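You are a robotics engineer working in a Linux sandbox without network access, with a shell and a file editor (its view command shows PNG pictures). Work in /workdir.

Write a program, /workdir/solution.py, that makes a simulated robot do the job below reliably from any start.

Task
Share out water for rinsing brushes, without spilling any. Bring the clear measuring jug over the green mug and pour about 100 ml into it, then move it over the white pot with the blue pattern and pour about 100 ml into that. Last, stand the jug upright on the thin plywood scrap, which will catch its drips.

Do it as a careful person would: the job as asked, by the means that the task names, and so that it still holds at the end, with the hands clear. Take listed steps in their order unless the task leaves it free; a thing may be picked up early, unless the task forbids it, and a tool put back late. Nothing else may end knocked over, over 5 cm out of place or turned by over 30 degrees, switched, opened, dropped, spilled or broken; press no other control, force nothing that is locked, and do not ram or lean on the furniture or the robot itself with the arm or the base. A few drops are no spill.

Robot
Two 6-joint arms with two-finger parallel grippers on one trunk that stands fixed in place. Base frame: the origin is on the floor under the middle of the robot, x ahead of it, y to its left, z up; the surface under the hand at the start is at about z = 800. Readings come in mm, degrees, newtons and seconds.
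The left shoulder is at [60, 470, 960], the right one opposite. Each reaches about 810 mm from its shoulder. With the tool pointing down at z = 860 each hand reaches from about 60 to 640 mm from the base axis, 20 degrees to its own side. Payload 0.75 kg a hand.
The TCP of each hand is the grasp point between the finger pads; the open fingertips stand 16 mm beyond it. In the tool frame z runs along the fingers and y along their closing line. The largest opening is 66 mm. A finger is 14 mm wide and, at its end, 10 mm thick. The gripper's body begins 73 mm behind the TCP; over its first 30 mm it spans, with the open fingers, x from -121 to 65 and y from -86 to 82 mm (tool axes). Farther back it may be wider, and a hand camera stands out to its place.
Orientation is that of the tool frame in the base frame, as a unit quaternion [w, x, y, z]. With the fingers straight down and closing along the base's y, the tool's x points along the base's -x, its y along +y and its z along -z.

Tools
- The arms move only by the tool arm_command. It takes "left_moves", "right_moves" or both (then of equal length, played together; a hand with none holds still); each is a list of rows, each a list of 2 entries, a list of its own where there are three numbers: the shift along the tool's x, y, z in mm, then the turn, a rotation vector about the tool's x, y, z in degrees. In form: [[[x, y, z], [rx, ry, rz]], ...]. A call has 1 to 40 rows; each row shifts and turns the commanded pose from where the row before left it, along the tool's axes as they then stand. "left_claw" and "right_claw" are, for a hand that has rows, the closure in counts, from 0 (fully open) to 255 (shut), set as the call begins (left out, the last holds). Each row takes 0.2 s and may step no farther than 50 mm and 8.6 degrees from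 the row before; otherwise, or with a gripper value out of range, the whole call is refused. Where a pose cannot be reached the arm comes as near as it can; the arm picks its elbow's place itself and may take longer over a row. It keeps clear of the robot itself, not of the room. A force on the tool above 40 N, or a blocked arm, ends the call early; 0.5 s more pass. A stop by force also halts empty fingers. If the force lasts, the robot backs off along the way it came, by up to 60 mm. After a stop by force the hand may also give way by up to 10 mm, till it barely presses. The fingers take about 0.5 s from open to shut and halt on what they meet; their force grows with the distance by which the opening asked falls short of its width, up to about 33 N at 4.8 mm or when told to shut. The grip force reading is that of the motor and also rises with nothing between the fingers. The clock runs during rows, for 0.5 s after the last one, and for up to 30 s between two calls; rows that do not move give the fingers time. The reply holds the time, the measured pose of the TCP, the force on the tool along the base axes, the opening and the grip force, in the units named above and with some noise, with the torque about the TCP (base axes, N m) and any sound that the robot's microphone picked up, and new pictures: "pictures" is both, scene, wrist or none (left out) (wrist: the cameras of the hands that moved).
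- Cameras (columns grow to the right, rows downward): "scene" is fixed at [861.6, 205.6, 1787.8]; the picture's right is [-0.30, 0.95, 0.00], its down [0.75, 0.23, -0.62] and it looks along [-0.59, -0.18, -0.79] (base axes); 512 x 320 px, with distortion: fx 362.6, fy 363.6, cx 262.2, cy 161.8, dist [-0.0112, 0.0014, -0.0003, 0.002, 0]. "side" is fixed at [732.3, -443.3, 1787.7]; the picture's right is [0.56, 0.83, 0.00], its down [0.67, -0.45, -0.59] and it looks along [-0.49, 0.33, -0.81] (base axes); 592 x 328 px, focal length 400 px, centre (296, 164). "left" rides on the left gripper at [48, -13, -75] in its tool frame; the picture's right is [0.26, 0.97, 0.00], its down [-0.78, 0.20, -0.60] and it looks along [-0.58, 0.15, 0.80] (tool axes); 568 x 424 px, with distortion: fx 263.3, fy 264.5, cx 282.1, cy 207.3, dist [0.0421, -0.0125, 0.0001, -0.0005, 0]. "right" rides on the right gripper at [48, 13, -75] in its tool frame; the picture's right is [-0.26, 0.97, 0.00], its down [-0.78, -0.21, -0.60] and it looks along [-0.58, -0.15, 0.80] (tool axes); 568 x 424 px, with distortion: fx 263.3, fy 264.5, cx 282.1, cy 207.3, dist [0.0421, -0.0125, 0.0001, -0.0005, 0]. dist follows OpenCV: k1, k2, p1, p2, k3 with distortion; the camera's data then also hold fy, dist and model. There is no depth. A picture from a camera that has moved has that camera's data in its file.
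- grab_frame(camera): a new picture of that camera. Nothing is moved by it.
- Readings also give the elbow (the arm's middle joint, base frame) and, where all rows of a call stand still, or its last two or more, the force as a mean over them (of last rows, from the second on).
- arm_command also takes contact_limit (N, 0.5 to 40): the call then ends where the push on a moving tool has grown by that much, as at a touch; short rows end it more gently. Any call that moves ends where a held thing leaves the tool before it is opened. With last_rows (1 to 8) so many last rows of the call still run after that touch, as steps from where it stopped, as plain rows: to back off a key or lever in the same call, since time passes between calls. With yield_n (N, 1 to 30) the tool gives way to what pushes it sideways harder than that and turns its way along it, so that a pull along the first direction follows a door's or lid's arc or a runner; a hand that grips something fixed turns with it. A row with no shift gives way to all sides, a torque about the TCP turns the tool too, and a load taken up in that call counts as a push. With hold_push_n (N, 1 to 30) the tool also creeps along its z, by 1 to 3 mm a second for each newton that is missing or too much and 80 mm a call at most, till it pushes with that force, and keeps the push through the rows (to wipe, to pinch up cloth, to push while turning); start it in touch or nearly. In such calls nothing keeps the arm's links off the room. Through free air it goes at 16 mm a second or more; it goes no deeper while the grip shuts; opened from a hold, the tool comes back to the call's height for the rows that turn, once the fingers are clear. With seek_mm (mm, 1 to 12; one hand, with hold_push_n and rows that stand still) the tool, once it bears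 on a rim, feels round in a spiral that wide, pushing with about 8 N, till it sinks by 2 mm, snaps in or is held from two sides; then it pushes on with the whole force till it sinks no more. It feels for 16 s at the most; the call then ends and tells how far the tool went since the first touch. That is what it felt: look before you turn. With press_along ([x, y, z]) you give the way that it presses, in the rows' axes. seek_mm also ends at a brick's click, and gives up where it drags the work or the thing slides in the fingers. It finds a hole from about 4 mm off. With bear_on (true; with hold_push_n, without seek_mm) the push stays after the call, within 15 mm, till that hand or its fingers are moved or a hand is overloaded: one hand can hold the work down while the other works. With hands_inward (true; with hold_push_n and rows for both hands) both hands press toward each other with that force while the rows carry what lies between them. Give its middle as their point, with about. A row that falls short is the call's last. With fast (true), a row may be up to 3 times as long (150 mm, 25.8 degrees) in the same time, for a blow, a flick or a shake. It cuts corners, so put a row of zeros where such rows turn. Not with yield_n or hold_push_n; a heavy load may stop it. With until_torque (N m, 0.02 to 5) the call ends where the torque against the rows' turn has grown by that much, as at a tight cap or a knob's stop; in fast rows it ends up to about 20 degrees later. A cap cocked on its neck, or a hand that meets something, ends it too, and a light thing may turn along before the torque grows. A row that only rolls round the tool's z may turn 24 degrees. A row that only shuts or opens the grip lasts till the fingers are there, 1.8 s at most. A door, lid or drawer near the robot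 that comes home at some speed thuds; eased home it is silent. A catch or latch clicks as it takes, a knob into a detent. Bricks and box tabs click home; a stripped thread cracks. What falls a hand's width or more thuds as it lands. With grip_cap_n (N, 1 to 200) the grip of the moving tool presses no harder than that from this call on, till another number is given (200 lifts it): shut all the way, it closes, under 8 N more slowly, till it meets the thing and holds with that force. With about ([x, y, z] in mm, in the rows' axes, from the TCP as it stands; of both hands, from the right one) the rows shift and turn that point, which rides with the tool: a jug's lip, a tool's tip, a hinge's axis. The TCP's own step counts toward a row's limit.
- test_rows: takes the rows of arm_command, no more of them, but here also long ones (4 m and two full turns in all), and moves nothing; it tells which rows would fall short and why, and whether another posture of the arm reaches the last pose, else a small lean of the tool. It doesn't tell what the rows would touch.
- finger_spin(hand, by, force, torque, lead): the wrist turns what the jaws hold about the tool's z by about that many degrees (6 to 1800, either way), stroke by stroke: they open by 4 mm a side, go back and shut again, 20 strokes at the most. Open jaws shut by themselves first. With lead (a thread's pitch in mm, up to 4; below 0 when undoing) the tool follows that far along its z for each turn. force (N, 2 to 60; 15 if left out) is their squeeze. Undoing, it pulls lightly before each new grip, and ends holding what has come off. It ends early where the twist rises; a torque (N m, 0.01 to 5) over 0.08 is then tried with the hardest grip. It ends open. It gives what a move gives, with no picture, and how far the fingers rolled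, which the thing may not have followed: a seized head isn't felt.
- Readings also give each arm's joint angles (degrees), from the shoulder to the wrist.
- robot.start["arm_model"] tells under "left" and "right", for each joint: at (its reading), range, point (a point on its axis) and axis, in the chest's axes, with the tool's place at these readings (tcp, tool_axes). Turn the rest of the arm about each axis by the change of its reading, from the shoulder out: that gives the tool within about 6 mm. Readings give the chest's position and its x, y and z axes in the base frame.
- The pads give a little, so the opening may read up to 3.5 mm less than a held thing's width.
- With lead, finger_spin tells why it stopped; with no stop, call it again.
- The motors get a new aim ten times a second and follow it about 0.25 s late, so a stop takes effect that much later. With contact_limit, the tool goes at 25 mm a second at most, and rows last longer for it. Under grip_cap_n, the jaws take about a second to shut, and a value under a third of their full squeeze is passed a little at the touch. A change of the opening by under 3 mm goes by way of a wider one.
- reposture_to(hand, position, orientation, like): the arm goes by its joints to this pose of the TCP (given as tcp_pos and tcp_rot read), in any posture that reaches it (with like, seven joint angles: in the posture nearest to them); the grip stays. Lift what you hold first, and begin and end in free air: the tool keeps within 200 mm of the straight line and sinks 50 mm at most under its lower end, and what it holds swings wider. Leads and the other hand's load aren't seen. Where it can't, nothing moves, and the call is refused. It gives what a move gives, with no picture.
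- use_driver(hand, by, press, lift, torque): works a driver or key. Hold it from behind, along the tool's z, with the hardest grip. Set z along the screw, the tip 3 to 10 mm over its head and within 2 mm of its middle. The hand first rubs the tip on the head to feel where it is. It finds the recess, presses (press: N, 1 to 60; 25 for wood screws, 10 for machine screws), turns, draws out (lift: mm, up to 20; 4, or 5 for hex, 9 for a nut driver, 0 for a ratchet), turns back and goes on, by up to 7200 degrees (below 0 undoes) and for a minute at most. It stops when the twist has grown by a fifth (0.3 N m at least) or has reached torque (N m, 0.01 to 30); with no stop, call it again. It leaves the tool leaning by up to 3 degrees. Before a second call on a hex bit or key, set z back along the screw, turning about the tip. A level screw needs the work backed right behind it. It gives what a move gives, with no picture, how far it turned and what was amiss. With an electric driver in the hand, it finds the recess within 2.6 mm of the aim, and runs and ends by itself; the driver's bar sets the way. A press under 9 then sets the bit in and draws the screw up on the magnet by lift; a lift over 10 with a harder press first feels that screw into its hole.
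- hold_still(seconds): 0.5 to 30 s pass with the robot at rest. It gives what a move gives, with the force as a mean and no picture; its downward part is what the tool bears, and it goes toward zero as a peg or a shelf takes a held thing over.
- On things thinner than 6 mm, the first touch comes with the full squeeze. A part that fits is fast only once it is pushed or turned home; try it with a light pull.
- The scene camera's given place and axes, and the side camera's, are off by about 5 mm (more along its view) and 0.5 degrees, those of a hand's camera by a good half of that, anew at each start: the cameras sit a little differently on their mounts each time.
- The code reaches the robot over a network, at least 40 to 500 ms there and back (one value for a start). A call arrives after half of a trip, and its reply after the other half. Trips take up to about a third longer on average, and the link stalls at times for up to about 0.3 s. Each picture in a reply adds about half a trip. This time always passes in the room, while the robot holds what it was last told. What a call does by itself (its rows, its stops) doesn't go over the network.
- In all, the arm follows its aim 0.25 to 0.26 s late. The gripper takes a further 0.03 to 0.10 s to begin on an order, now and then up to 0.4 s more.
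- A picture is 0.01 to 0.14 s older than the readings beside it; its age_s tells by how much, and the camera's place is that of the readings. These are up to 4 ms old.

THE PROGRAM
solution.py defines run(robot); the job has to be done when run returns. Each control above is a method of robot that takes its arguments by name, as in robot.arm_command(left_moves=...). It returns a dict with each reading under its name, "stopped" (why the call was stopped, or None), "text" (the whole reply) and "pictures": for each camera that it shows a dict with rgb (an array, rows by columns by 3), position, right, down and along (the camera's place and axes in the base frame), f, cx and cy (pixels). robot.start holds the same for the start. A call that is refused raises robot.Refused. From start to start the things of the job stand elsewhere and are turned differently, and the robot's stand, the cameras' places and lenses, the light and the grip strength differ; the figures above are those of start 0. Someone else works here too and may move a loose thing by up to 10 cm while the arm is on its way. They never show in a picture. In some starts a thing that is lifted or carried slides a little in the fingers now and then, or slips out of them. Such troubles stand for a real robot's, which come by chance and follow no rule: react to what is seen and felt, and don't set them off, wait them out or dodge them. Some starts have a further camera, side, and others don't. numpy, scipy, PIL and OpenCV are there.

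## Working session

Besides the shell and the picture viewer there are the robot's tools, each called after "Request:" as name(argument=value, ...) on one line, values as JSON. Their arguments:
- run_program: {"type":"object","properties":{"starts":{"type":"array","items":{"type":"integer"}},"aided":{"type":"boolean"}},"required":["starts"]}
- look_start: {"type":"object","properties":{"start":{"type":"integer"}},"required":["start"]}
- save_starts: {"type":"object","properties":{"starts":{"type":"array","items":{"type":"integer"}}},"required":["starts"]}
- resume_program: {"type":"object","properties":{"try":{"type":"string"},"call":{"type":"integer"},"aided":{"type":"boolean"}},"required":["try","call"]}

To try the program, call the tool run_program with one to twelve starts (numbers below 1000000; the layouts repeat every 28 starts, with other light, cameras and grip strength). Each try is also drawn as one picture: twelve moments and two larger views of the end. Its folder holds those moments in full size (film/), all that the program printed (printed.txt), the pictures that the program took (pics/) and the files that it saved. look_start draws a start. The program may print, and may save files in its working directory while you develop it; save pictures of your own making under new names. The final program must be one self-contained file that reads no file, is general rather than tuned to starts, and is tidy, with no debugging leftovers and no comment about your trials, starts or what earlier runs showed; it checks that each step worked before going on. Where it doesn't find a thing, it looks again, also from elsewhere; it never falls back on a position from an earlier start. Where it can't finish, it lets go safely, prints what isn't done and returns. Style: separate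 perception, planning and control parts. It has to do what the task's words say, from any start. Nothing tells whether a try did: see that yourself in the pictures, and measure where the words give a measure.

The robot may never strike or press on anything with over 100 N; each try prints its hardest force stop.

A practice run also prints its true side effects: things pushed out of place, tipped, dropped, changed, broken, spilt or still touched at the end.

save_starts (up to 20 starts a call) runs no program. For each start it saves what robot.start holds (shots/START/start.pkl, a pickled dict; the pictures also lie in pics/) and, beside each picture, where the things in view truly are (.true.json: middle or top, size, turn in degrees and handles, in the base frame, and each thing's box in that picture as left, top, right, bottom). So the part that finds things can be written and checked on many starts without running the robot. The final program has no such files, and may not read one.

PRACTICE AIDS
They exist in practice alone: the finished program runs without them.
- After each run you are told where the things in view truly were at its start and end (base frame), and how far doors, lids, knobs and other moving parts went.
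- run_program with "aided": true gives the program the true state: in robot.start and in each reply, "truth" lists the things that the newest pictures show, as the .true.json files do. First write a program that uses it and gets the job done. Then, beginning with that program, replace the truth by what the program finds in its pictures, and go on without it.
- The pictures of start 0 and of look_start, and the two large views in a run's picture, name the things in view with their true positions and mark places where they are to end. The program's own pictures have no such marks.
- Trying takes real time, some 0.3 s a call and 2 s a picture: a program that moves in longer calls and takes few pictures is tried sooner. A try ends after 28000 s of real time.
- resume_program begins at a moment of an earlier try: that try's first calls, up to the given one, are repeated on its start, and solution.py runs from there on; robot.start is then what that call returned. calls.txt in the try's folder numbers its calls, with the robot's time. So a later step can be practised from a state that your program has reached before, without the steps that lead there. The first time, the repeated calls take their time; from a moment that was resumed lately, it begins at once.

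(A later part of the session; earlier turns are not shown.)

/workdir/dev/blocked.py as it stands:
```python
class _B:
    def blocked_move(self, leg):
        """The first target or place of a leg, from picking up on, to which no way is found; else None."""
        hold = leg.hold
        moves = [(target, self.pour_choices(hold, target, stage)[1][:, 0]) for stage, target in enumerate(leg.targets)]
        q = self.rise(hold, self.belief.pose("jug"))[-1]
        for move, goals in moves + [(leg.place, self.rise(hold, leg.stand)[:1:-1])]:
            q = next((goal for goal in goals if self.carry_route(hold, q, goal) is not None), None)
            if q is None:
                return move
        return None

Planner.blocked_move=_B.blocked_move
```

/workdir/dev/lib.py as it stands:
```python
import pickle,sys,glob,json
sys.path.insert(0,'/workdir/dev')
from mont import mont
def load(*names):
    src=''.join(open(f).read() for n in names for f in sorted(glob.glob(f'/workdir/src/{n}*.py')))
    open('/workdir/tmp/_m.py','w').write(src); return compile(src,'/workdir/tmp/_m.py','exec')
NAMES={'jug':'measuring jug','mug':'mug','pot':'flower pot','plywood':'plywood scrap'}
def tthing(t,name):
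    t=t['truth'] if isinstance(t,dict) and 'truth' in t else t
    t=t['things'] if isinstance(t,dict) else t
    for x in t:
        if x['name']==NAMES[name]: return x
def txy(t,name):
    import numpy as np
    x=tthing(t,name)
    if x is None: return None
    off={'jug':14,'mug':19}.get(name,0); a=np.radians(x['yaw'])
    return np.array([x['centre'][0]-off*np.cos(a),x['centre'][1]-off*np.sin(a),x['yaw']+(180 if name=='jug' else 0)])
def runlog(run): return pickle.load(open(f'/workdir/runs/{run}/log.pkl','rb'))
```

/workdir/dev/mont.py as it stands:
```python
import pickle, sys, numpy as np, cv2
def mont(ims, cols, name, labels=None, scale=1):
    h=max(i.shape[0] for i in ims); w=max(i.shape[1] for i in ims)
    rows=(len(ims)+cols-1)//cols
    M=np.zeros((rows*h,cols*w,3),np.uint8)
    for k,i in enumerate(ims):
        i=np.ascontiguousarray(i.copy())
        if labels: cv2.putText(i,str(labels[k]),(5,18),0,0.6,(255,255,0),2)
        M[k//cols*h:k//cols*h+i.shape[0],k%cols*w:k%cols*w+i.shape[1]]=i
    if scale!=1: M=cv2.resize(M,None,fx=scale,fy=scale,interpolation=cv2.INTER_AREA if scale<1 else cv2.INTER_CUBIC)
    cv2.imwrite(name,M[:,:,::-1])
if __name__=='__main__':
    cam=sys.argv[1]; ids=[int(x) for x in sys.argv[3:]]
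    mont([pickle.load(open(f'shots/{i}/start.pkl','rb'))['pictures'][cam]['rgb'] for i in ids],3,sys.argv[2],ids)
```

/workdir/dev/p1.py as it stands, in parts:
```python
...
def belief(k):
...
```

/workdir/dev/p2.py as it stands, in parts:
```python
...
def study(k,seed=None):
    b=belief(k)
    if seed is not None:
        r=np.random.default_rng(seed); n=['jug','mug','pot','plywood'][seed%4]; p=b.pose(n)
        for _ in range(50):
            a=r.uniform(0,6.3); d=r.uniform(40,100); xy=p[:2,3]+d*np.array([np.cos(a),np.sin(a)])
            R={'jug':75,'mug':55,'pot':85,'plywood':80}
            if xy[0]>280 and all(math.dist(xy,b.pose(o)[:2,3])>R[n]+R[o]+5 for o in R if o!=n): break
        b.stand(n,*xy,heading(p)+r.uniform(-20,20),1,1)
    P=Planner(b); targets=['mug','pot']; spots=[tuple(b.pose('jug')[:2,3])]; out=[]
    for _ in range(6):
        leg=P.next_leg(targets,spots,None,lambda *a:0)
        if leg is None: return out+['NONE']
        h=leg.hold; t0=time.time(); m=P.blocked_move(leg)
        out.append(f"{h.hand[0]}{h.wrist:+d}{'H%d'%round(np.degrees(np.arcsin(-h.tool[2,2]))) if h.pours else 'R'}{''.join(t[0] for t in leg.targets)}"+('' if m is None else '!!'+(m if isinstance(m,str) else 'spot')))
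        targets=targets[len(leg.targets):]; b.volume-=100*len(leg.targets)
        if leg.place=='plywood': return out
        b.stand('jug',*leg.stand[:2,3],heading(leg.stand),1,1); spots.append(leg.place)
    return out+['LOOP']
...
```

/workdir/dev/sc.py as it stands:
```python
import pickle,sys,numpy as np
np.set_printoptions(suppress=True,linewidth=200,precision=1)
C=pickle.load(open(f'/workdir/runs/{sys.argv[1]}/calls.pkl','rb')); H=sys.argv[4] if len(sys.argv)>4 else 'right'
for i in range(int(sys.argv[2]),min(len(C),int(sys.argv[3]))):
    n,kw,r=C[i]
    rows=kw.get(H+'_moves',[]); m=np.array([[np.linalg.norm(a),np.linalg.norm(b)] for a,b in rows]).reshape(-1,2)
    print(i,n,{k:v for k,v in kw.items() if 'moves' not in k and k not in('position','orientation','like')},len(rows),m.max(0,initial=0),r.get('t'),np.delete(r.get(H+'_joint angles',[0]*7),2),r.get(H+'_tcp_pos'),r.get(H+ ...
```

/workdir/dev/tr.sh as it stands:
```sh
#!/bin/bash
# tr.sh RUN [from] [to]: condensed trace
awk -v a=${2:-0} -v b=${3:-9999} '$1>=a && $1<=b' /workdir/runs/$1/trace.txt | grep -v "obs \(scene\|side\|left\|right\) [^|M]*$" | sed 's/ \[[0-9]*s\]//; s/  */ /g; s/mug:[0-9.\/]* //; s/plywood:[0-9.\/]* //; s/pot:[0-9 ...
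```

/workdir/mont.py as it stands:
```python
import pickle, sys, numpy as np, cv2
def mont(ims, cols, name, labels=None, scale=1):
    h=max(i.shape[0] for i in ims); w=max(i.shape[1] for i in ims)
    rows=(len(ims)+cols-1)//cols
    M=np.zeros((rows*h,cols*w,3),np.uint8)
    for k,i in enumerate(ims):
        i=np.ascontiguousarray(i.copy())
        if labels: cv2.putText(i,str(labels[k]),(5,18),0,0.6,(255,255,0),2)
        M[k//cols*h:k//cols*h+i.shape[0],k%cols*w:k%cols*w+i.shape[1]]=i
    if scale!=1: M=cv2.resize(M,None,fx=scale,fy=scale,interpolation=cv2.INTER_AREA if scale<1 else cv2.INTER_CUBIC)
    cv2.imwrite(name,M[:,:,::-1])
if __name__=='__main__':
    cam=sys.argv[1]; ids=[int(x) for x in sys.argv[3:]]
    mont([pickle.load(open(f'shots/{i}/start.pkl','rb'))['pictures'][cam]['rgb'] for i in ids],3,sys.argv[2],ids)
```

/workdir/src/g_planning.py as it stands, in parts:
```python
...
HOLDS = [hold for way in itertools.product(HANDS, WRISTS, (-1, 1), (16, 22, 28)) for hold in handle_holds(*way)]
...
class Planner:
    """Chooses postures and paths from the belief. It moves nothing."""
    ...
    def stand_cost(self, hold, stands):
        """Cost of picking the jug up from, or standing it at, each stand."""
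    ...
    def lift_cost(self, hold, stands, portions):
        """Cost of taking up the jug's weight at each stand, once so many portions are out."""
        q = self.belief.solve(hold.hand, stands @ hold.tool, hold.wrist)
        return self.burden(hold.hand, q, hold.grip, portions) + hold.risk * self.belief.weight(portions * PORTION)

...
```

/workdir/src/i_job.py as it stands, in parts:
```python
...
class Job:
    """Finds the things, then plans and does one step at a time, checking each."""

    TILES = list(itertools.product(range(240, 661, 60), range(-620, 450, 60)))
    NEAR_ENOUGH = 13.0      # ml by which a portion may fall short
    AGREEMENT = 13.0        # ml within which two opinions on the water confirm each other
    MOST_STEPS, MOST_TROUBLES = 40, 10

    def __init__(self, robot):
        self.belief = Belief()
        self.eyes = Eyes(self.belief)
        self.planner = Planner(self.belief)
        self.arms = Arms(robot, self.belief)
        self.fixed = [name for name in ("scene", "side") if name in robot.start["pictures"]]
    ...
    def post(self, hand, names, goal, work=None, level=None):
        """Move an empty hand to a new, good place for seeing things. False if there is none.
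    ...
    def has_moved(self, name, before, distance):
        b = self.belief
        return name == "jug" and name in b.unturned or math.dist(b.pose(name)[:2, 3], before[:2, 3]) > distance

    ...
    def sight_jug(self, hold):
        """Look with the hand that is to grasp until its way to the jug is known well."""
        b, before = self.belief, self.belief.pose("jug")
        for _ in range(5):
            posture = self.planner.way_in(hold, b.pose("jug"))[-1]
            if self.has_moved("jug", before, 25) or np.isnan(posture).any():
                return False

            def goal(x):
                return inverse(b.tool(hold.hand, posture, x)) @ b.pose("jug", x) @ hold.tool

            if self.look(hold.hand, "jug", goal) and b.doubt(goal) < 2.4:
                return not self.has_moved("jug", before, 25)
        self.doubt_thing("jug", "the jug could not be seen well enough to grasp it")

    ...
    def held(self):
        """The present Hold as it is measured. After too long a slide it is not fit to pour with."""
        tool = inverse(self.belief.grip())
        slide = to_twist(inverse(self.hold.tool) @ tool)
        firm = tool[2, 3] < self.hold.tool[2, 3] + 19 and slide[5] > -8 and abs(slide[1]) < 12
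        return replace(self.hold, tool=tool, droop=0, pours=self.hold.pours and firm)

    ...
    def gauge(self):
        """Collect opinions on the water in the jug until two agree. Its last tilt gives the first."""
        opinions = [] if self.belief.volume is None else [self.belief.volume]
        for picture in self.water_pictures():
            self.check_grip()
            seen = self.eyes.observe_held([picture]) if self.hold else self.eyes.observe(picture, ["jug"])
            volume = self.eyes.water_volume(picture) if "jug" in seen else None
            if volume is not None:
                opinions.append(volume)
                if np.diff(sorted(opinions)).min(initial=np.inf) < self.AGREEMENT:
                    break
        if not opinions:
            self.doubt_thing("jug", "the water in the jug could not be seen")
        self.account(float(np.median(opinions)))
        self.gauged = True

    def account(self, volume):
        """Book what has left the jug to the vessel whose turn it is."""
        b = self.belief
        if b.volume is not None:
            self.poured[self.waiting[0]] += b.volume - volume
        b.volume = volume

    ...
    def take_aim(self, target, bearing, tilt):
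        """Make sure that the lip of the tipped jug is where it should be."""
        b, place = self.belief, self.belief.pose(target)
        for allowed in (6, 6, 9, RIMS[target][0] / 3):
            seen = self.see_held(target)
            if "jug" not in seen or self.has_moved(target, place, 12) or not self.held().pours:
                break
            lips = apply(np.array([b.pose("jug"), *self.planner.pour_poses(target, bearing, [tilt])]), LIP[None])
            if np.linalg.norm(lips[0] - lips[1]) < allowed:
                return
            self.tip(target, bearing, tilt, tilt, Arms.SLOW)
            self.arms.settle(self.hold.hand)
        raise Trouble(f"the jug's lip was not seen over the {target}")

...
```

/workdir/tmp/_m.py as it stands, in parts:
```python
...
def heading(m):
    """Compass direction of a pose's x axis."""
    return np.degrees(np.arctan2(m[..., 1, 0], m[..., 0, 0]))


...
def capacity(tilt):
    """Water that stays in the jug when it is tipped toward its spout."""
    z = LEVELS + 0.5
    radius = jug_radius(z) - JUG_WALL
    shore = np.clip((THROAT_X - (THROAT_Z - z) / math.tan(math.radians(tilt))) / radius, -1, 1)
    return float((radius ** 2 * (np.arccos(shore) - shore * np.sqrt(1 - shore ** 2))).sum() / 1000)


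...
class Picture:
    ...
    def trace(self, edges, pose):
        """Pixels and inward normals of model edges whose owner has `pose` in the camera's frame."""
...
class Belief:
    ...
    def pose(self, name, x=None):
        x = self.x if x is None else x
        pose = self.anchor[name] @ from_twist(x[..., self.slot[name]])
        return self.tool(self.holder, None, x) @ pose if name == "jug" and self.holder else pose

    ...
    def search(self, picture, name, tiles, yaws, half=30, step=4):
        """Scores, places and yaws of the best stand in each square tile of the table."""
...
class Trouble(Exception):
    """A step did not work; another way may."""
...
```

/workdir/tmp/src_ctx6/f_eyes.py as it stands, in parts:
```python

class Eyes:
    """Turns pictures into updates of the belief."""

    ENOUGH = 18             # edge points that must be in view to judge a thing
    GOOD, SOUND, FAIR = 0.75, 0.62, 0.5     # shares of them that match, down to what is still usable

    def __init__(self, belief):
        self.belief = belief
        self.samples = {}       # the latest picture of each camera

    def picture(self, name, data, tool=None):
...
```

```bash
cd /workdir/dev; python - <<'E'
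from p2 import *
import p2
o=Planner.next_leg
def nl(self,*a):
    b=self.belief; print({n:(b.pose(n)[:2,3].round().tolist(),round(float(heading(b.pose(n))))) for n in b.anchor})
    here=b.pose('jug')[None]; print([(i,round(float(self.stand_cost(h,here)[0]),1),round(float(self.lift_cost(h,here,0)[0]),1)) for i,h in enumerate(HOLDS) if np.isfinite(self.stand_cost(h,here)[0])])
    return o(self,*a)
Planner.next_leg=nl
study(3,32)
E
cat > am.py <<'E'
# am.py RUN... : amounts per pour: believed tilt, true tilt, gauge opinions
import sys,re,glob
from lib import *
exec(load('a','b','c'))
rows=[]
for run in [r for a in sys.argv[1:] for r in sorted(glob.glob(f'/workdir/runs/{a}*'))]:
    try: L=open(run+'/trace.txt').read().split('\n')
    except FileNotFoundError: continue
    out=[]; cur={'w':[]}; segs=[cur]
    for l in L:
        m=re.search(r'pour\((\w+),.*?-> ([\d.]+)',l)
        if m: cur={'w':[],'t':m[1],'reached':float(m[2]),'true':[]}; segs.append(cur); continue
        m=re.search(r'lean ([\d.]+)(?: true (\d+))?',l)
        if m and float(m[1])>60 and 'true' in cur and m[2]: cur['true'].append((float(m[1]),int(m[2])))
        m=re.search(r'water (\d+)',l)
        if m: cur['w'].append(int(m[1]))
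    print(run.split('/')[-1],segs[0]['w'],*[f"| {s['t']} {s['reached']} {[t[1] for t in s['true']]} cap {capacity(s['reached']):.0f} {s['w']}" for s in segs[1:]])
    rows+=[(s['reached'],np.mean([a-b for a,b in s['true']]) if s['true'] else 0,np.median(s['w'])-capacity(s['reached'])) for s in segs[1:] if s['w']]
r=np.array(rows)
for name,k in (('first',r[:,0]<68),('second',r[:,0]>=68)): print(name,k.sum(),'believed-true',r[k,1].mean().round(2),r[k,1].std().round(2),'gauge-cap',r[k,2].mean().round(1),r[k,2].std().round(1),'corr',np.corrcoef(r[k,1],r[k,2])[0,1].round(2))
E
python am.py 022 023 034
```

```text
{'mug': ([392.0, 51.0], 5), 'plywood': ([431.0, 253.0], -179), 'pot': ([510.0, -333.0], 99), 'jug': ([545.0, -56.0], -139)}
[(4, 1.7, inf), (5, 1.5, inf), (6, 1.6, inf), (11, 1.8, inf), (12, 1.5, inf), (13, 1.6, inf), (38, 1.6, inf)]
022_start12 [306, 288, 302] | mug 64.6 [64, 65] cap 202 [200] | pot 72.2 [71, 71, 71, 72, 72, 73] cap 104 [103]
022_start17 [306, 298] | mug 64.4 [63, 64] cap 205 [174, 202] | pot 72.4 [71, 71, 71, 72, 72, 72] cap 102 [101]
022_start3 [306, 298] | mug 64.1 [63, 64] cap 209 [212] | pot 72.1 [70, 70, 70, 72, 72, 72] cap 106 [112]
022_start4 [308, 282, 268, 280] | mug 65.4 [65, 65] cap 191 [174, 178] | pot 74.5 [60, 60, 60, 73, 73, 73, 74, 74, 74] cap 80 [84]
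022_start7 [302, 298] | mug 64.4 [63, 64] cap 205 [186, 208] | pot 75.8 [57, 61, 61, 61, 76, 76, 76] cap 67 [74]
023_start56 [306, 296] | mug 64.5 [63, 64] cap 203 [194] | pot 72.9 [72, 73] cap 97 [99]
023_start60 [290, 308, 306] | mug 64.2 [63, 64] cap 208 [198] | pot 72.1 [71, 72] cap 106 [99]
023_start61 [292, 290] | mug 65.0 [64, 65] cap 196 [192] | pot 72.5 [72, 73] cap 101 [95]
023_start63 [298, 304] | mug 64.1 [64, 64] cap 209 [212] | pot 71.4 [70, 71] cap 114 [118]
023_start64 [284, 308, 304] | mug 64.2 [63, 64] cap 208 [214] | pot 71.8 [71, 72] cap 109 [109]
023_start65 [302, 304] | mug 64.7 [64, 65] cap 200 [198] | pot 72.5 [71, 72] cap 101 [99]
023_start66 [288, 286] | mug 65.3 [65, 66] cap 192 [165, 192] | pot 73.8 [72, 73] cap 87 [91]
023_start71 [302, 298] | mug 64.0 [63, 64] cap 211 [200] | pot 71.8 [71, 72] cap 109 [95, 103]
034_start57 [306, 292, 306] | mug 64.2 [63, 64] cap 208 [192, 206] | pot 72.3 [72, 73] cap 103 [86, 84]
034_start58 [310, 306] | mug 63.5 [62, 63] cap 218 [212] | pot 71.2 [70, 71] cap 116 [114]
034_start64 [282, 312, 286] | mug 65.3 [63, 65] cap 192 [192] | pot 72.6 [72, 73] cap 100 [86, 95]
034_start67 [306, 308] | mug 64.1 [62, 64] cap 209 [214] | pot 71.1 [70, 72] cap 117 [105]
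034_start72 [302, 306] | mug 64.3 [63, 64] cap 206 [204] | pot 72.5 [70, 72] cap 101 [95]
034_start74 [292, 302] | mug 65.1 [64, 65] cap 195 [198] | pot 72.7 [72, 72] cap 99 [93]
034_start75 [304, 306] | mug 64.0 [63, 64] cap 211 [212] | pot 71.6 [71, 72] cap 111 [109]
034_start90 [308, 294, 306] | mug 64.3 [63, 64] cap 206 [210] | pot 71.7 [71, 72] cap 110 [109]
first 21 believed-true 0.08 0.29 gauge-cap -3.9 6.7 corr 0.07
second 21 believed-true 0.16 0.47 gauge-cap -2.7 6.3 corr 0.62
```

```bash
cd /workdir; python - <<'E'
p='src/i_job.py'; s=open(p).read()
s=s.replace('''        """Collect opinions on the water in the jug until two agree. Its last tilt gives the first."""
        opinions = [] if self.belief.volume is None else [self.belief.volume]
''','''        """Collect opinions on the water in the jug until enough agree. Its last tilt, if any, gives the first."""
        opinions, enough = ([], 4) if self.belief.volume is None else ([self.belief.volume], 2)
''')
s=s.replace("                if np.diff(sorted(opinions)).min(initial=np.inf) < self.AGREEMENT:\n","                if len(consensus(opinions, self.AGREEMENT)) >= enough:\n")
s=s.replace("self.account(float(np.median(opinions)))","self.account(float(np.mean(consensus(opinions, self.AGREEMENT))))")
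s=s.replace("    AGREEMENT = 13.0        # ml within which two opinions on the water confirm each other","    AGREEMENT = 25.0        # ml within which opinions on the water confirm each other")
s=s.replace("        for _ in range(5):\n            if self.post(hand, [\"jug\"], lambda x: b.pose(\"jug\", x), level","        for _ in range(6):\n            if self.post(hand, [\"jug\"], lambda x: b.pose(\"jug\", x), level")
s=s.replace("slide[5] > -8 and","slide[5] > -12 and")
s=s.replace('''            if "jug" not in seen or self.has_moved(target, place, 12) or not self.held().pours:
                break
''','''            if not self.held().pours:
                raise Trouble("the jug has slid too far in the fingers")
            if "jug" not in seen or self.has_moved(target, place, 12):
                break
''')
open(p,'w').write(s)
p='src/f_eyes.py'; s=open(p).read()
s=s.replace('''

class Eyes:''','''

def consensus(values, width):
    """The largest group of values that lie within `width` of each other."""
    return max(([value for value in values if low <= value <= low + width] for low in values), key=len)


class Eyes:''',1)
open(p,'w').write(s)
E
dev/build.sh hook.py y1.py
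```

```text
(no output)
```

Request:
run_program(starts=[76,77,78,79,80,81,82,83,89,87], aided=true)

```text
start 76: the program ran to its end; ended at 463 s after 193 calls; force stops 1, the hardest at 40 N; side effects: none; picture: runs/035_start76/film.png
truly, at the start (base frame, mm): measuring jug middle [428.0, -203.0, 872.0], turned 155.0 degrees; mug middle [493.0, 28.0, 847.0], turned 140.0 degrees; flower pot middle [376.0, -465.0, 863.0], turned -158.0 degrees; plywood scrap middle [354.0, 265.0, 803.0], turned -45.0 degrees
truly, at the end (base frame, mm): measuring jug middle [344.0, 261.0, 878.0], turned -178.0 degrees; mug middle [493.0, 28.0, 847.0], turned 140.0 degrees; flower pot middle [376.0, -465.0, 863.0], turned -158.0 degrees; plywood scrap middle [354.0, 265.0, 803.0], turned -45.0 degrees
truly, parts that move: measuring tape hook slides from 0 (shut) to 50 (open) mm: 50 at the start, 50 to 50 on the way, 50 at the end; measuring tape slides from 0 (shut) to 50 (open) mm: 50 at the start, 44 to 50 on the way, 50 at the end; spray bottle trigger turns from 0 (shut) to 20 (open) degrees: -0 at the start, -0 to -0 on the way, -0 at the end
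Trying again, because the right arm was stopped: stopped in row 7 (right hand): the force on the tool passed its limit at 40 N (the readings are from after the stop); the commanded pose is now the measured one.
The mug has had about 98 ml.
The pot has had about 98 ml.
The jug stands on the plywood.
DBG t 463.4 calls 194 cpu 36

start 77: the program ran to its end; ended at 116 s after 48 calls; force stops 0; side effects: jug is still touched; picture: runs/035_start77/film.png
truly, at the start (base frame, mm): measuring jug middle [437.0, -132.0, 872.0], turned -143.0 degrees; mug middle [449.0, 128.0, 847.0], turned 169.0 degrees; flower pot middle [422.0, -367.0, 863.0], turned 138.0 degrees; plywood scrap middle [302.0, 170.0, 803.0], turned -90.0 degrees
truly, at the end (base frame, mm): measuring jug middle [435.0, -131.0, 976.0], turned -144.0 degrees; mug middle [449.0, 128.0, 847.0], turned 169.0 degrees; flower pot middle [422.0, -367.0, 863.0], turned 138.0 degrees; plywood scrap middle [302.0, 170.0, 803.0], turned -90.0 degrees; measuring tape hook middle [720.0, -9.0, 817.0], slid to 50.0 (shut 0.0, open 50.0)
truly, parts that move: measuring tape slides from 0 (shut) to 50 (open) mm: 50 at the start, 0 to 50 on the way, 50 at the end; measuring tape hook slides from 0 (shut) to 50 (open) mm: 50 at the start, 50 to 50 on the way, 50 at the end; spray bottle trigger turns from 0 (shut) to 20 (open) degrees: -0 at the start, -0 to -0 on the way, -0 at the end
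Trying again, because there is no clear way to carry the jug.
Trying again, because there is no clear way to carry the jug.
Trying again, because there is no clear way to carry the jug.
Trying again, because there is no clear way to carry the jug.
Trying again, because there is no clear way to carry the jug.
Trying again, because there is no clear way to carry the jug.
Trying again, because there is no clear way to carry the jug.
Trying again, because there is no clear way to carry the jug.
Trying again, because there is no clear way to carry the jug.
Trying again, because there is no clear way to carry the jug.
Stopping, because there is no clear way to carry the jug.
The mug has had about 0 ml: not done.
The pot has had about 0 ml: not done.
Not done: standing the jug on the plywood; it is still held.
DBG t 115.0 calls 49 cpu 329

start 78: the program ran to its end; ended at 610 s after 264 calls; force stops 0; side effects: none; picture: runs/035_start78/film.png
truly, at the start (base frame, mm): measuring jug middle [447.0, -25.0, 872.0], turned -87.0 degrees; mug middle [561.0, 159.0, 847.0], turned -50.0 degrees; flower pot middle [483.0, -238.0, 863.0], turned 76.0 degrees; plywood scrap middle [384.0, 277.0, 803.0], turned 98.0 degrees
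truly, at the end (base frame, mm): measuring jug middle [373.0, 278.0, 878.0], turned -179.0 degrees; mug middle [561.0, 159.0, 847.0], turned -50.0 degrees; flower pot middle [483.0, -238.0, 863.0], turned 76.0 degrees; plywood scrap middle [384.0, 277.0, 803.0], turned 98.0 degrees
truly, parts that move: measuring tape hook slides from 0 (shut) to 50 (open) mm: 50 at the start, 50 to 50 on the way, 50 at the end; measuring tape slides from 0 (shut) to 50 (open) mm: 50 at the start, 44 to 50 on the way, 50 at the end
The mug has had about 107 ml.
The pot has had about 104 ml.
The jug stands on the plywood.
DBG t 610.1 calls 265 cpu 48

start 79: the program ran to its end; ended at 304 s after 129 calls; force stops 0; side effects: none; picture: runs/035_start79/film.png
truly, at the start (base frame, mm): measuring jug middle [454.0, -208.0, 872.0], turned 3.0 degrees; mug middle [385.0, 26.0, 847.0], turned -180.0 degrees; flower pot middle [432.0, -460.0, 863.0], turned 78.0 degrees; plywood scrap middle [435.0, 193.0, 803.0], turned 108.0 degrees
truly, at the end (base frame, mm): measuring jug middle [433.0, 199.0, 878.0], turned -74.0 degrees; mug middle [385.0, 26.0, 847.0], turned -180.0 degrees; flower pot middle [432.0, -460.0, 863.0], turned 78.0 degrees; plywood scrap middle [435.0, 193.0, 803.0], turned 108.0 degrees
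truly, parts that move: measuring tape hook slides from 0 (shut) to 50 (open) mm: 50 at the start, 50 to 50 on the way, 50 at the end; measuring tape slides from 0 (shut) to 50 (open) mm: 50 at the start, 44 to 50 on the way, 50 at the end; tape release button slides from 0 (shut) to 3 (open) mm: -0 at the start, -0 to -0 on the way, -0 at the end
The mug has had about 100 ml.
The pot has had about 103 ml.
The jug stands on the plywood.
DBG t 304.2 calls 130 cpu 31

start 80: the program ran to its end; ended at 421 s after 177 calls; force stops 0; side effects: none; picture: runs/035_start80/film.png
truly, at the start (base frame, mm): measuring jug middle [449.0, -110.0, 872.0], turned -78.0 degrees; mug middle [341.0, 105.0, 847.0], turned -105.0 degrees; flower pot middle [498.0, -326.0, 863.0], turned -165.0 degrees; plywood scrap middle [382.0, 259.0, 803.0], turned 176.0 degrees
truly, at the end (base frame, mm): measuring jug middle [370.0, 263.0, 878.0], turned 166.0 degrees; mug middle [341.0, 105.0, 847.0], turned -105.0 degrees; flower pot middle [498.0, -326.0, 863.0], turned -165.0 degrees; plywood scrap middle [382.0, 259.0, 803.0], turned 176.0 degrees
truly, parts that move: measuring tape hook slides from 0 (shut) to 50 (open) mm: 50 at the start, 50 to 50 on the way, 50 at the end; measuring tape slides from 0 (shut) to 50 (open) mm: 50 at the start, 44 to 50 on the way, 50 at the end; tape release button slides from 0 (shut) to 3 (open) mm: -0 at the start, -0 to -0 on the way, -0 at the end
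The mug has had about 104 ml.
The pot has had about 95 ml.
The jug stands on the plywood.
DBG t 421.3 calls 178 cpu 40

start 81: the program ran to its end; ended at 370 s after 138 calls; force stops 0; side effects: none; picture: runs/035_start81/film.png
truly, at the start (base frame, mm): measuring jug middle [327.0, -202.0, 872.0], turned -44.0 degrees; mug middle [507.0, -27.0, 847.0], turned -22.0 degrees; flower pot middle [509.0, -446.0, 863.0], turned -153.0 degrees; plywood scrap middle [431.0, 144.0, 803.0], turned 174.0 degrees
truly, at the end (base frame, mm): measuring jug middle [430.0, 132.0, 878.0], turned -90.0 degrees; mug middle [507.0, -27.0, 847.0], turned -22.0 degrees; flower pot middle [509.0, -446.0, 863.0], turned -153.0 degrees; plywood scrap middle [431.0, 144.0, 803.0], turned 174.0 degrees
truly, parts that move: measuring tape hook slides from 0 (shut) to 50 (open) mm: 50 at the start, 50 to 50 on the way, 50 at the end; measuring tape slides from 0 (shut) to 50 (open) mm: 50 at the start, 44 to 50 on the way, 50 at the end; spray bottle trigger turns from 0 (shut) to 20 (open) degrees: -0 at the start, -0 to -0 on the way, -0 at the end
The mug has had about 135 ml.
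The pot has had about 101 ml.
The jug stands on the plywood.
DBG t 369.4 calls 139 cpu 34

start 82: the program ran to its end; ended at 501 s after 224 calls; force stops 0; side effects: none; picture: runs/035_start82/film.png
truly, at the start (base frame, mm): measuring jug middle [422.0, -138.0, 872.0], turned 79.0 degrees; mug middle [527.0, 74.0, 847.0], turned -126.0 degrees; flower pot middle [456.0, -379.0, 863.0], turned -47.0 degrees; plywood scrap middle [355.0, 170.0, 803.0], turned -90.0 degrees
truly, at the end (base frame, mm): measuring jug middle [346.0, 163.0, 878.0], turned -166.0 degrees; mug middle [527.0, 74.0, 847.0], turned -126.0 degrees; flower pot middle [456.0, -379.0, 863.0], turned -47.0 degrees; plywood scrap middle [355.0, 170.0, 803.0], turned -90.0 degrees
truly, parts that move: measuring tape slides from 0 (shut) to 50 (open) mm: 50 at the start, 0 to 50 on the way, 50 at the end; measuring tape hook slides from 0 (shut) to 50 (open) mm: 50 at the start, 50 to 50 on the way, 50 at the end
The mug has had about 101 ml.
The pot has had about 99 ml.
The jug stands on the plywood.
DBG t 500.6 calls 225 cpu 47

start 83: the program ran to its end; ended at 311 s after 139 calls; force stops 0; side effects: none; picture: runs/035_start83/film.png
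truly, at the start (base frame, mm): measuring jug middle [453.0, -163.0, 872.0], turned 171.0 degrees; mug middle [487.0, 28.0, 847.0], turned 125.0 degrees; flower pot middle [517.0, -397.0, 863.0], turned 81.0 degrees; plywood scrap middle [305.0, 80.0, 803.0], turned 100.0 degrees; spray bottle trigger middle [583.0, 673.0, 1025.0], turned to -0.0 degrees (shut 0.0, open 20.0); spray bottle middle [590.0, 637.0, 935.0], turned -80.0 degrees
truly, at the end (base frame, mm): measuring jug middle [293.0, 74.0, 878.0], turned -151.0 degrees; mug middle [487.0, 28.0, 847.0], turned 125.0 degrees; flower pot middle [508.0, -344.0, 863.0], turned 80.0 degrees; plywood scrap middle [305.0, 80.0, 803.0], turned 100.0 degrees; spray bottle trigger middle [583.0, 673.0, 1025.0], turned to -0.0 degrees (shut 0.0, open 20.0)
truly, parts that move: spray bottle trigger turns from 0 (shut) to 20 (open) degrees: -0 at the start, -0 to -0 on the way, -0 at the end; measuring tape hook slides from 0 (shut) to 50 (open) mm: 50 at the start, 50 to 50 on the way, 50 at the end; measuring tape slides from 0 (shut) to 50 (open) mm: 50 at the start, 44 to 50 on the way, 50 at the end
The mug has had about 106 ml.
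The pot has had about 106 ml.
The jug stands on the plywood.
DBG t 311.1 calls 140 cpu 31

start 89: the program ran to its end; ended at 174 s after 82 calls; force stops 0; side effects: blue pot was pushed out of place; jug is still touched; picture: runs/035_start89/film.png
truly, at the start (base frame, mm): measuring jug middle [446.0, -126.0, 872.0], turned -68.0 degrees; mug middle [428.0, 132.0, 847.0], turned 92.0 degrees; flower pot middle [298.0, -395.0, 863.0], turned 77.0 degrees; plywood scrap middle [274.0, 67.0, 803.0], turned 86.0 degrees; spray bottle middle [540.0, 639.0, 935.0], turned -80.0 degrees; sponge middle [550.0, 465.0, 816.0]; sanding block middle [550.0, 360.0, 815.0], turned -172.0 degrees
truly, at the end (base frame, mm): measuring jug middle [455.0, -126.0, 991.0], turned -65.0 degrees; mug middle [428.0, 132.0, 847.0], turned 92.0 degrees; flower pot middle [276.0, -384.0, 863.0], turned 37.0 degrees; plywood scrap middle [274.0, 67.0, 803.0], turned 86.0 degrees; measuring tape hook middle [670.0, -59.0, 817.0], slid to 50.0 (shut 0.0, open 50.0); measuring tape middle [695.0, -1.0, 817.0], slid to 50.0 (shut 0.0, open 50.0); measuring tape middle [713.0, 46.0, 817.0], slid to 50.0 (shut 0.0, open 50.0); twisted wire middle [850.0, -245.0, 840.0]; measuring tape middle [731.0, 92.0, 817.0], slid to 50.0 (shut 0.0, open 50.0); spray bottle middle [540.0, 639.0, 935.0], turned -80.0 degrees
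truly, parts that move: spray bottle trigger turns from 0 (shut) to 20 (open) degrees: -0 at the start, -0 to -0 on the way, -0 at the end; measuring tape hook slides from 0 (shut) to 50 (open) mm: 50 at the start, 50 to 50 on the way, 50 at the end; measuring tape slides from 0 (shut) to 50 (open) mm: 50 at the start, 44 to 50 on the way, 50 at the end
Trying again, because the right arm was stopped: stopped in row 3 (right hand): the arm was blocked (hand on something outside); the commanded pose is now the measured one.
Trying again, because there is no clear way to carry the jug.
Trying again, because there is no clear way to carry the jug.
Trying again, because there is no clear way to carry the jug.
Trying again, because there is no clear way to carry the jug.
Trying again, because there is no clear way to carry the jug.
Trying again, because there is no clear way to carry the jug.
Trying again, because there is no clear way to carry the jug.
Trying again, because there is no clear way to carry the jug.
Trying again, because there is no clear way to carry the jug.
Stopping, because there is no clear way to carry the jug.
The mug has had about 0 ml: not done.
The pot has had about 0 ml: not done.
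Not done: standing the jug on the plywood; it is still held.
DBG t 173.0 calls 83 cpu 34

start 87: the program ran to its end; ended at 650 s after 264 calls; force stops 0; side effects: none; picture: runs/035_start87/film.png
truly, at the start (base frame, mm): measuring jug middle [515.0, -109.0, 872.0], turned 46.0 degrees; mug middle [411.0, 54.0, 847.0], turned 5.0 degrees; flower pot middle [510.0, -333.0, 863.0], turned 99.0 degrees; plywood scrap middle [431.0, 253.0, 803.0], turned -179.0 degrees
truly, at the end (base frame, mm): measuring jug middle [416.0, 252.0, 878.0], turned -179.0 degrees; mug middle [411.0, 54.0, 847.0], turned 5.0 degrees; flower pot middle [510.0, -333.0, 863.0], turned 99.0 degrees; plywood scrap middle [431.0, 253.0, 803.0], turned -179.0 degrees
truly, parts that move: measuring tape hook slides from 0 (shut) to 50 (open) mm: 50 at the start, 50 to 50 on the way, 50 at the end; measuring tape slides from 0 (shut) to 50 (open) mm: 50 at the start, 44 to 50 on the way, 50 at the end
The mug has had about 100 ml.
The pot has had about 95 ml.
The jug stands on the plywood.
DBG t 650.1 calls 265 cpu 51
```

```bash
cd /workdir; dev/tr.sh 035_start89 20 90 | head -40; cd dev; python sc.py 035_start89 44 83 | cut -c1-230
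```

```text
 20 t= 50 gauge() vol=287 poured={'mug': 0, 'pot': 0}
 20 t= 50 post(right,[jug],f) -> True
 21 water 292
 22 t= 60 post(right,[jug],f) -> True
 23 water 284
 24 t= 64 post(right,[jug],f) -> True
 25 water 290
 26 t= 68 post(right,[jug],f) -> True
 28 water 284
 29 t= 74 next_leg([mug,pot],[[439.5,-112.0]],None,f) -> Leg(rHw-1#15,['mug', 'pot'],[272, 69, 806, 105],plywood)
 29 t= 74 pick_up(rHw-1#15) !! Trouble: the right arm was stopped: stopped in row 3 (right hand): the arm was blocked (hand on something outside); the commanded pose is now the measured one
 29 t= 74 sight_jug(rHw-1#15) -> True
 29 t= 74 post(right,[jug],f) -> True
 32 t= 85 draw_near(rHw-1#15) -> True
 39 obs right MISSED jug
 44 obs right MISSED jug
 51 t= 114 let_go(rHw-1#15)
 53 t= 119 next_leg([mug,pot],[[439.1,-111.9]],None,f) -> Leg(rHw-1#17,[],[360, -85, 800, 90],spot)
 53 t= 119 pick_up(rHw-1#17) slide=[1, 4, 4, -4, 5, -5] w=9.7
 53 t= 119 sight_jug(rHw-1#17) -> True
 53 t= 119 post(right,[jug],f) -> True
 61 t= 135 draw_near(rHw-1#17) -> True
 68 obs right MISSED jug
 73 obs right MISSED jug
 82 obs side jug:0.9/103 | lean 3.9 true 1 err [-6, -4, -6] slid [2, 4, 0, -5, 5, -6]
 83 t= 173 next_leg([mug,pot],[[438.8,-110.9]],rHw-1#held,f) -> Leg(rHw-1#held,[],[360, -85, 800, 90],spot)
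 83 t= 173 set_down([360, -85, 800, 90]) !! Trouble: there is no clear way to carry the jug
 83 t= 173 carry(a(6, 6)) !! Trouble: there is no clear way to carry the jug
 83 t= 173 next_leg([mug,pot],[[438.8,-110.9]],rHw-1#held,f) -> Leg(rHw-1#held,[],[390, -85, 800, 90],spot)
 83 t= 173 set_down([390, -85, 800, 90]) !! Trouble: there is no clear way to carry the jug
 83 t= 173 carry(a(6, 6)) !! Trouble: there is no clear way to carry the jug
 83 t= 173 next_leg([mug,pot],[[438.8,-110.9]],rHw-1#held,f) -> Leg(rHw-1#held,[],[390, -40, 800, 90],spot)
 83 t= 173 set_down([390, -40, 800, 90]) !! Trouble: there is no clear way to carry the jug
 83 t= 173 carry(a(6, 6)) !! Trouble: there is no clear way to carry the jug
 83 t= 173 next_leg([mug,pot],[[438.8,-110.9]],rHw-1#held,f) -> Leg(rHw-1#held,[],[420, -85, 800, 90],spot)
 83 t= 173 set_down([420, -85, 800, 90]) !! Trouble: there is no clear way to carry the jug
 83 t= 173 carry(a(6, 6)) !! Trouble: there is no clear way to carry the jug
 83 t= 173 next_leg([mug,pot],[[438.8,-110.9]],rHw-1#held,f) -> Leg(rHw-1#held,[],[420, -40, 800, 90],spot)
 83 t= 173 set_down([420, -40, 800, 90]) !! Trouble: there is no clear way to carry the jug
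 83 t= 173 carry(a(6, 6)) !! Trouble: there is no clear way to carry the jug
44 arm_command {'pictures': 'wrist'} 1 [0. 0.] 104.0 [ 43.7  12.9 138.7  29.4 -44.  -14.6] [427.0, -213.6, 906.3] [1.3, 3.6, 14.0] 29.8  
45 arm_command {} 11 [6.1 0.9] 107.1 [ 41.4  18.5 131.6  26.6 -42.  -14.9] [458.7, -198.4, 896.7] [-8.5, -0.8, 14.9] 29.8  
46 arm_command {} 9 [7. 1.] 109.6 [ 40.   21.7 128.   25.8 -41.5 -15.2] [477.5, -195.6, 889.2] [-5.0, -1.1, 17.2] 29.7  
47 arm_command {} 3 [9.4 2.1] 110.8 [ 39.9  21.7 127.9  25.8 -41.3 -15.3] [477.3, -195.5, 888.5] [3.7, 5.0, 19.9] 29.7  
48 arm_command {} 3 [8.1 1.8] 112.1 [ 39.9  21.7 127.9  25.8 -41.4 -15.3] [477.3, -195.6, 888.4] [14.5, 10.8, 27.6] 29.8  
49 arm_command {} 3 [5.7 1.6] 113.3 [ 39.9  21.7 128.   25.8 -41.4 -15.5] [477.0, -195.7, 888.5] [0.2, 0.0, -2.2] 29.9 stopped in row 3 (right hand): the arm was blocked (hand on something outside); the commanded pose is now the m
50 reposture_to {'hand': 'right'} 0 [0. 0.] 114.2 [ 39.9  21.7 128.   25.8 -41.2 -15.4] [476.9, -195.6, 888.2] [0.1, -0.1, 0.2] 29.9  
51 arm_command {'right_claw': 139} 5 [0. 0.] 115.8 [ 39.9  21.7 128.   25.8 -41.3 -15.4] [477.0, -195.6, 888.4] [0.1, 0.6, -1.4] 29.9  
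52 arm_command {} 13 [7.4 0.7] 119.0 [ 43.4  12.8 138.2  30.  -43.2 -17. ] [430.0, -214.7, 907.3] [10.4, 7.8, -8.7] 29.9  
53 arm_command {'right_claw': 0} 5 [0. 0.] 122.0 [ 43.4  12.7 138.3  30.3 -43.2 -17.3] [429.5, -215.3, 907.4] [8.6, 5.7, -8.7] 65.9  
54 arm_command {} 9 [26.6  0.4] 124.6 [ 43.7  -4.9 133.1  53.6 -25.6 -44.6] [427.8, -214.3, 1007.3] [-1.2, 1.6, -9.9] 65.9  
55 arm_command {} 8 [15.8  3.2] 126.9 [ 45.4  -6.4 128.   42.9 -15.1 -31.6] [412.3, -163.8, 1038.9] [-0.2, 1.9, -9.5] 65.9  
56 reposture_to {'hand': 'right'} 0 [0. 0.] 127.8 [ 46.   -6.4 126.8  41.4 -12.2 -29.1] [405.8, -152.2, 1041.9] [-4.5, -0.9, -5.9] 65.9  
57 reposture_to {'hand': 'right'} 0 [0. 0.] 129.1 [ 50.   -8.8 115.7  24.2   9.9  -6.3] [357.3, -93.8, 1090.5] [-0.4, 2.4, -8.8] 65.9  
58 arm_command {} 7 [11.   1.9] 131.1 [ 52.3 -11.3 110.2  15.5  20.5   4.9] [332.8, -86.2, 1123.4] [1.7, 0.8, -10.1] 65.9  
59 arm_command {} 14 [21.8  6.2] 134.6 [ 60.6   6.4  94.4 -20.1  67.4  52.3] [326.4, -126.3, 1011.0] [-6.2, -13.7, -5.3] 65.9  
60 arm_command {'pictures': 'wrist'} 1 [0. 0.] 135.4 [ 60.6   6.4  94.3 -20.1  67.4  52.3] [326.4, -126.2, 1011.2] [-6.0, -13.5, -5.2] 65.9  
61 arm_command {'right_claw': 139} 5 [0. 0.] 138.1 [ 60.7   6.8  93.7 -20.3  68.2  52.7] [326.8, -125.8, 1011.7] [-6.0, -13.4, -4.6] 30.0  
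62 arm_command {} 15 [14.6  6.1] 141.7 [ 49.2  -1.  115.8  42.8  12.9 -23.8] [357.1, -79.6, 1024.4] [10.6, 12.0, -0.7] 30.0  
63 reposture_to {'hand': 'right'} 0 [0. 0.] 142.7 [ 48.1  -1.1 117.8  50.1   7.7 -32.6] [372.6, -90.9, 1021.8] [10.4, 9.9, -0.1] 30.0  
64 reposture_to {'hand': 'right'} 0 [0. 0.] 143.9 [ 44.5  -3.5 124.7  68.6  -9.6 -55. ] [418.8, -161.3, 1015.6] [11.2, 10.5, -2.7] 30.0  
65 arm_command {} 8 [13.4  2.8] 146.2 [ 42.5  -5.8 128.8  78.8 -19.1 -67.3] [432.2, -216.4, 1008.7] [9.9, 11.1, -2.4] 30.0  
66 grab_frame {'camera': 'scene'} 0 [0. 0.] None [0 0 0 0 0 0] None None None  
67 grab_frame {'camera': 'side'} 0 [0. 0.] None [0 0 0 0 0 0] None None None  
68 arm_command {'pictures': 'wrist'} 1 [0. 0.] 147.9 [ 42.4  -5.9 128.9  78.8 -19.1 -67.3] [432.0, -216.8, 1008.5] [8.6, 9.4, -2.3] 30.0  
69 arm_command {} 7 [1.4 0.1] 150.1 [ 42.4  -5.9 129.1  79.2 -19.3 -67.5] [431.7, -218.9, 1007.4] [10.2, 6.2, -3.5] 30.0  
70 arm_command {} 10 [20.   1.5] 152.8 [ 42.4   9.9 135.4  37.8 -31.7 -22.4] [432.7, -216.9, 905.9] [2.3, 1.3, 7.4] 30.0  
71 grab_frame {'camera': 'scene'} 0 [0. 0.] None [0 0 0 0 0 0] None None None  
72 grab_frame {'camera': 'side'} 0 [0. 0.] None [0 0 0 0 0 0] None None None  
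73 arm_command {'pictures': 'wrist'} 1 [0. 0.] 154.4 [ 42.4  10.  135.5  37.8 -31.7 -22.4] [432.4, -217.1, 905.5] [2.6, 0.7, 7.4] 30.0  
74 arm_command {} 11 [6.1 0.5] 157.4 [ 40.4  16.4 129.7  32.7 -31.6 -19. ] [460.1, -204.2, 890.1] [-11.2, -5.8, 3.6] 30.0  
75 arm_command {} 9 [4.6 0.1] 159.9 [ 39.3  19.8 126.4  30.9 -31.4 -18. ] [476.0, -199.1, 880.6] [-11.3, -6.1, 4.4] 30.0  
76 arm_command {'right_claw': 255} 5 [0. 0.] 161.7 [ 39.2  19.9 126.1  30.8 -30.9 -17. ] [476.9, -198.2, 880.4] [-10.7, -6.3, 4.7] 9.8  
77 arm_command {} 6 [2.3 0.5] 163.6 [ 39.3  19.9 126.   31.2 -30.8 -16.6] [477.2, -197.8, 880.8] [-4.8, -2.8, 1.4] 9.8  
78 arm_command {} 13 [8.2 0.9] 166.8 [ 38.2  16.6 125.9  29.  -26.8 -14.3] [477.2, -197.7, 898.6] [2.5, 5.4, -16.4] 9.7  
79 arm_command {} 23 [7.6 0.5] 172.1 [ 38.2   2.6 120.8  72.  -14.4 -59. ] [477.1, -202.0, 998.3] [1.2, 2.9, -12.1] 9.7  
80 arm_command {'pictures': 'wrist'} 0 [0. 0.] 173.0 [ 38.2   2.6 120.7  72.  -14.4 -59.1] [477.4, -201.8, 998.9] [1.4, 3.1, -10.4] 9.7  
81 grab_frame {'camera': 'scene'} 0 [0. 0.] None [0 0 0 0 0 0] None None None  
82 grab_frame {'camera': 'side'} 0 [0. 0.] None [0 0 0 0 0 0] None None None  
```

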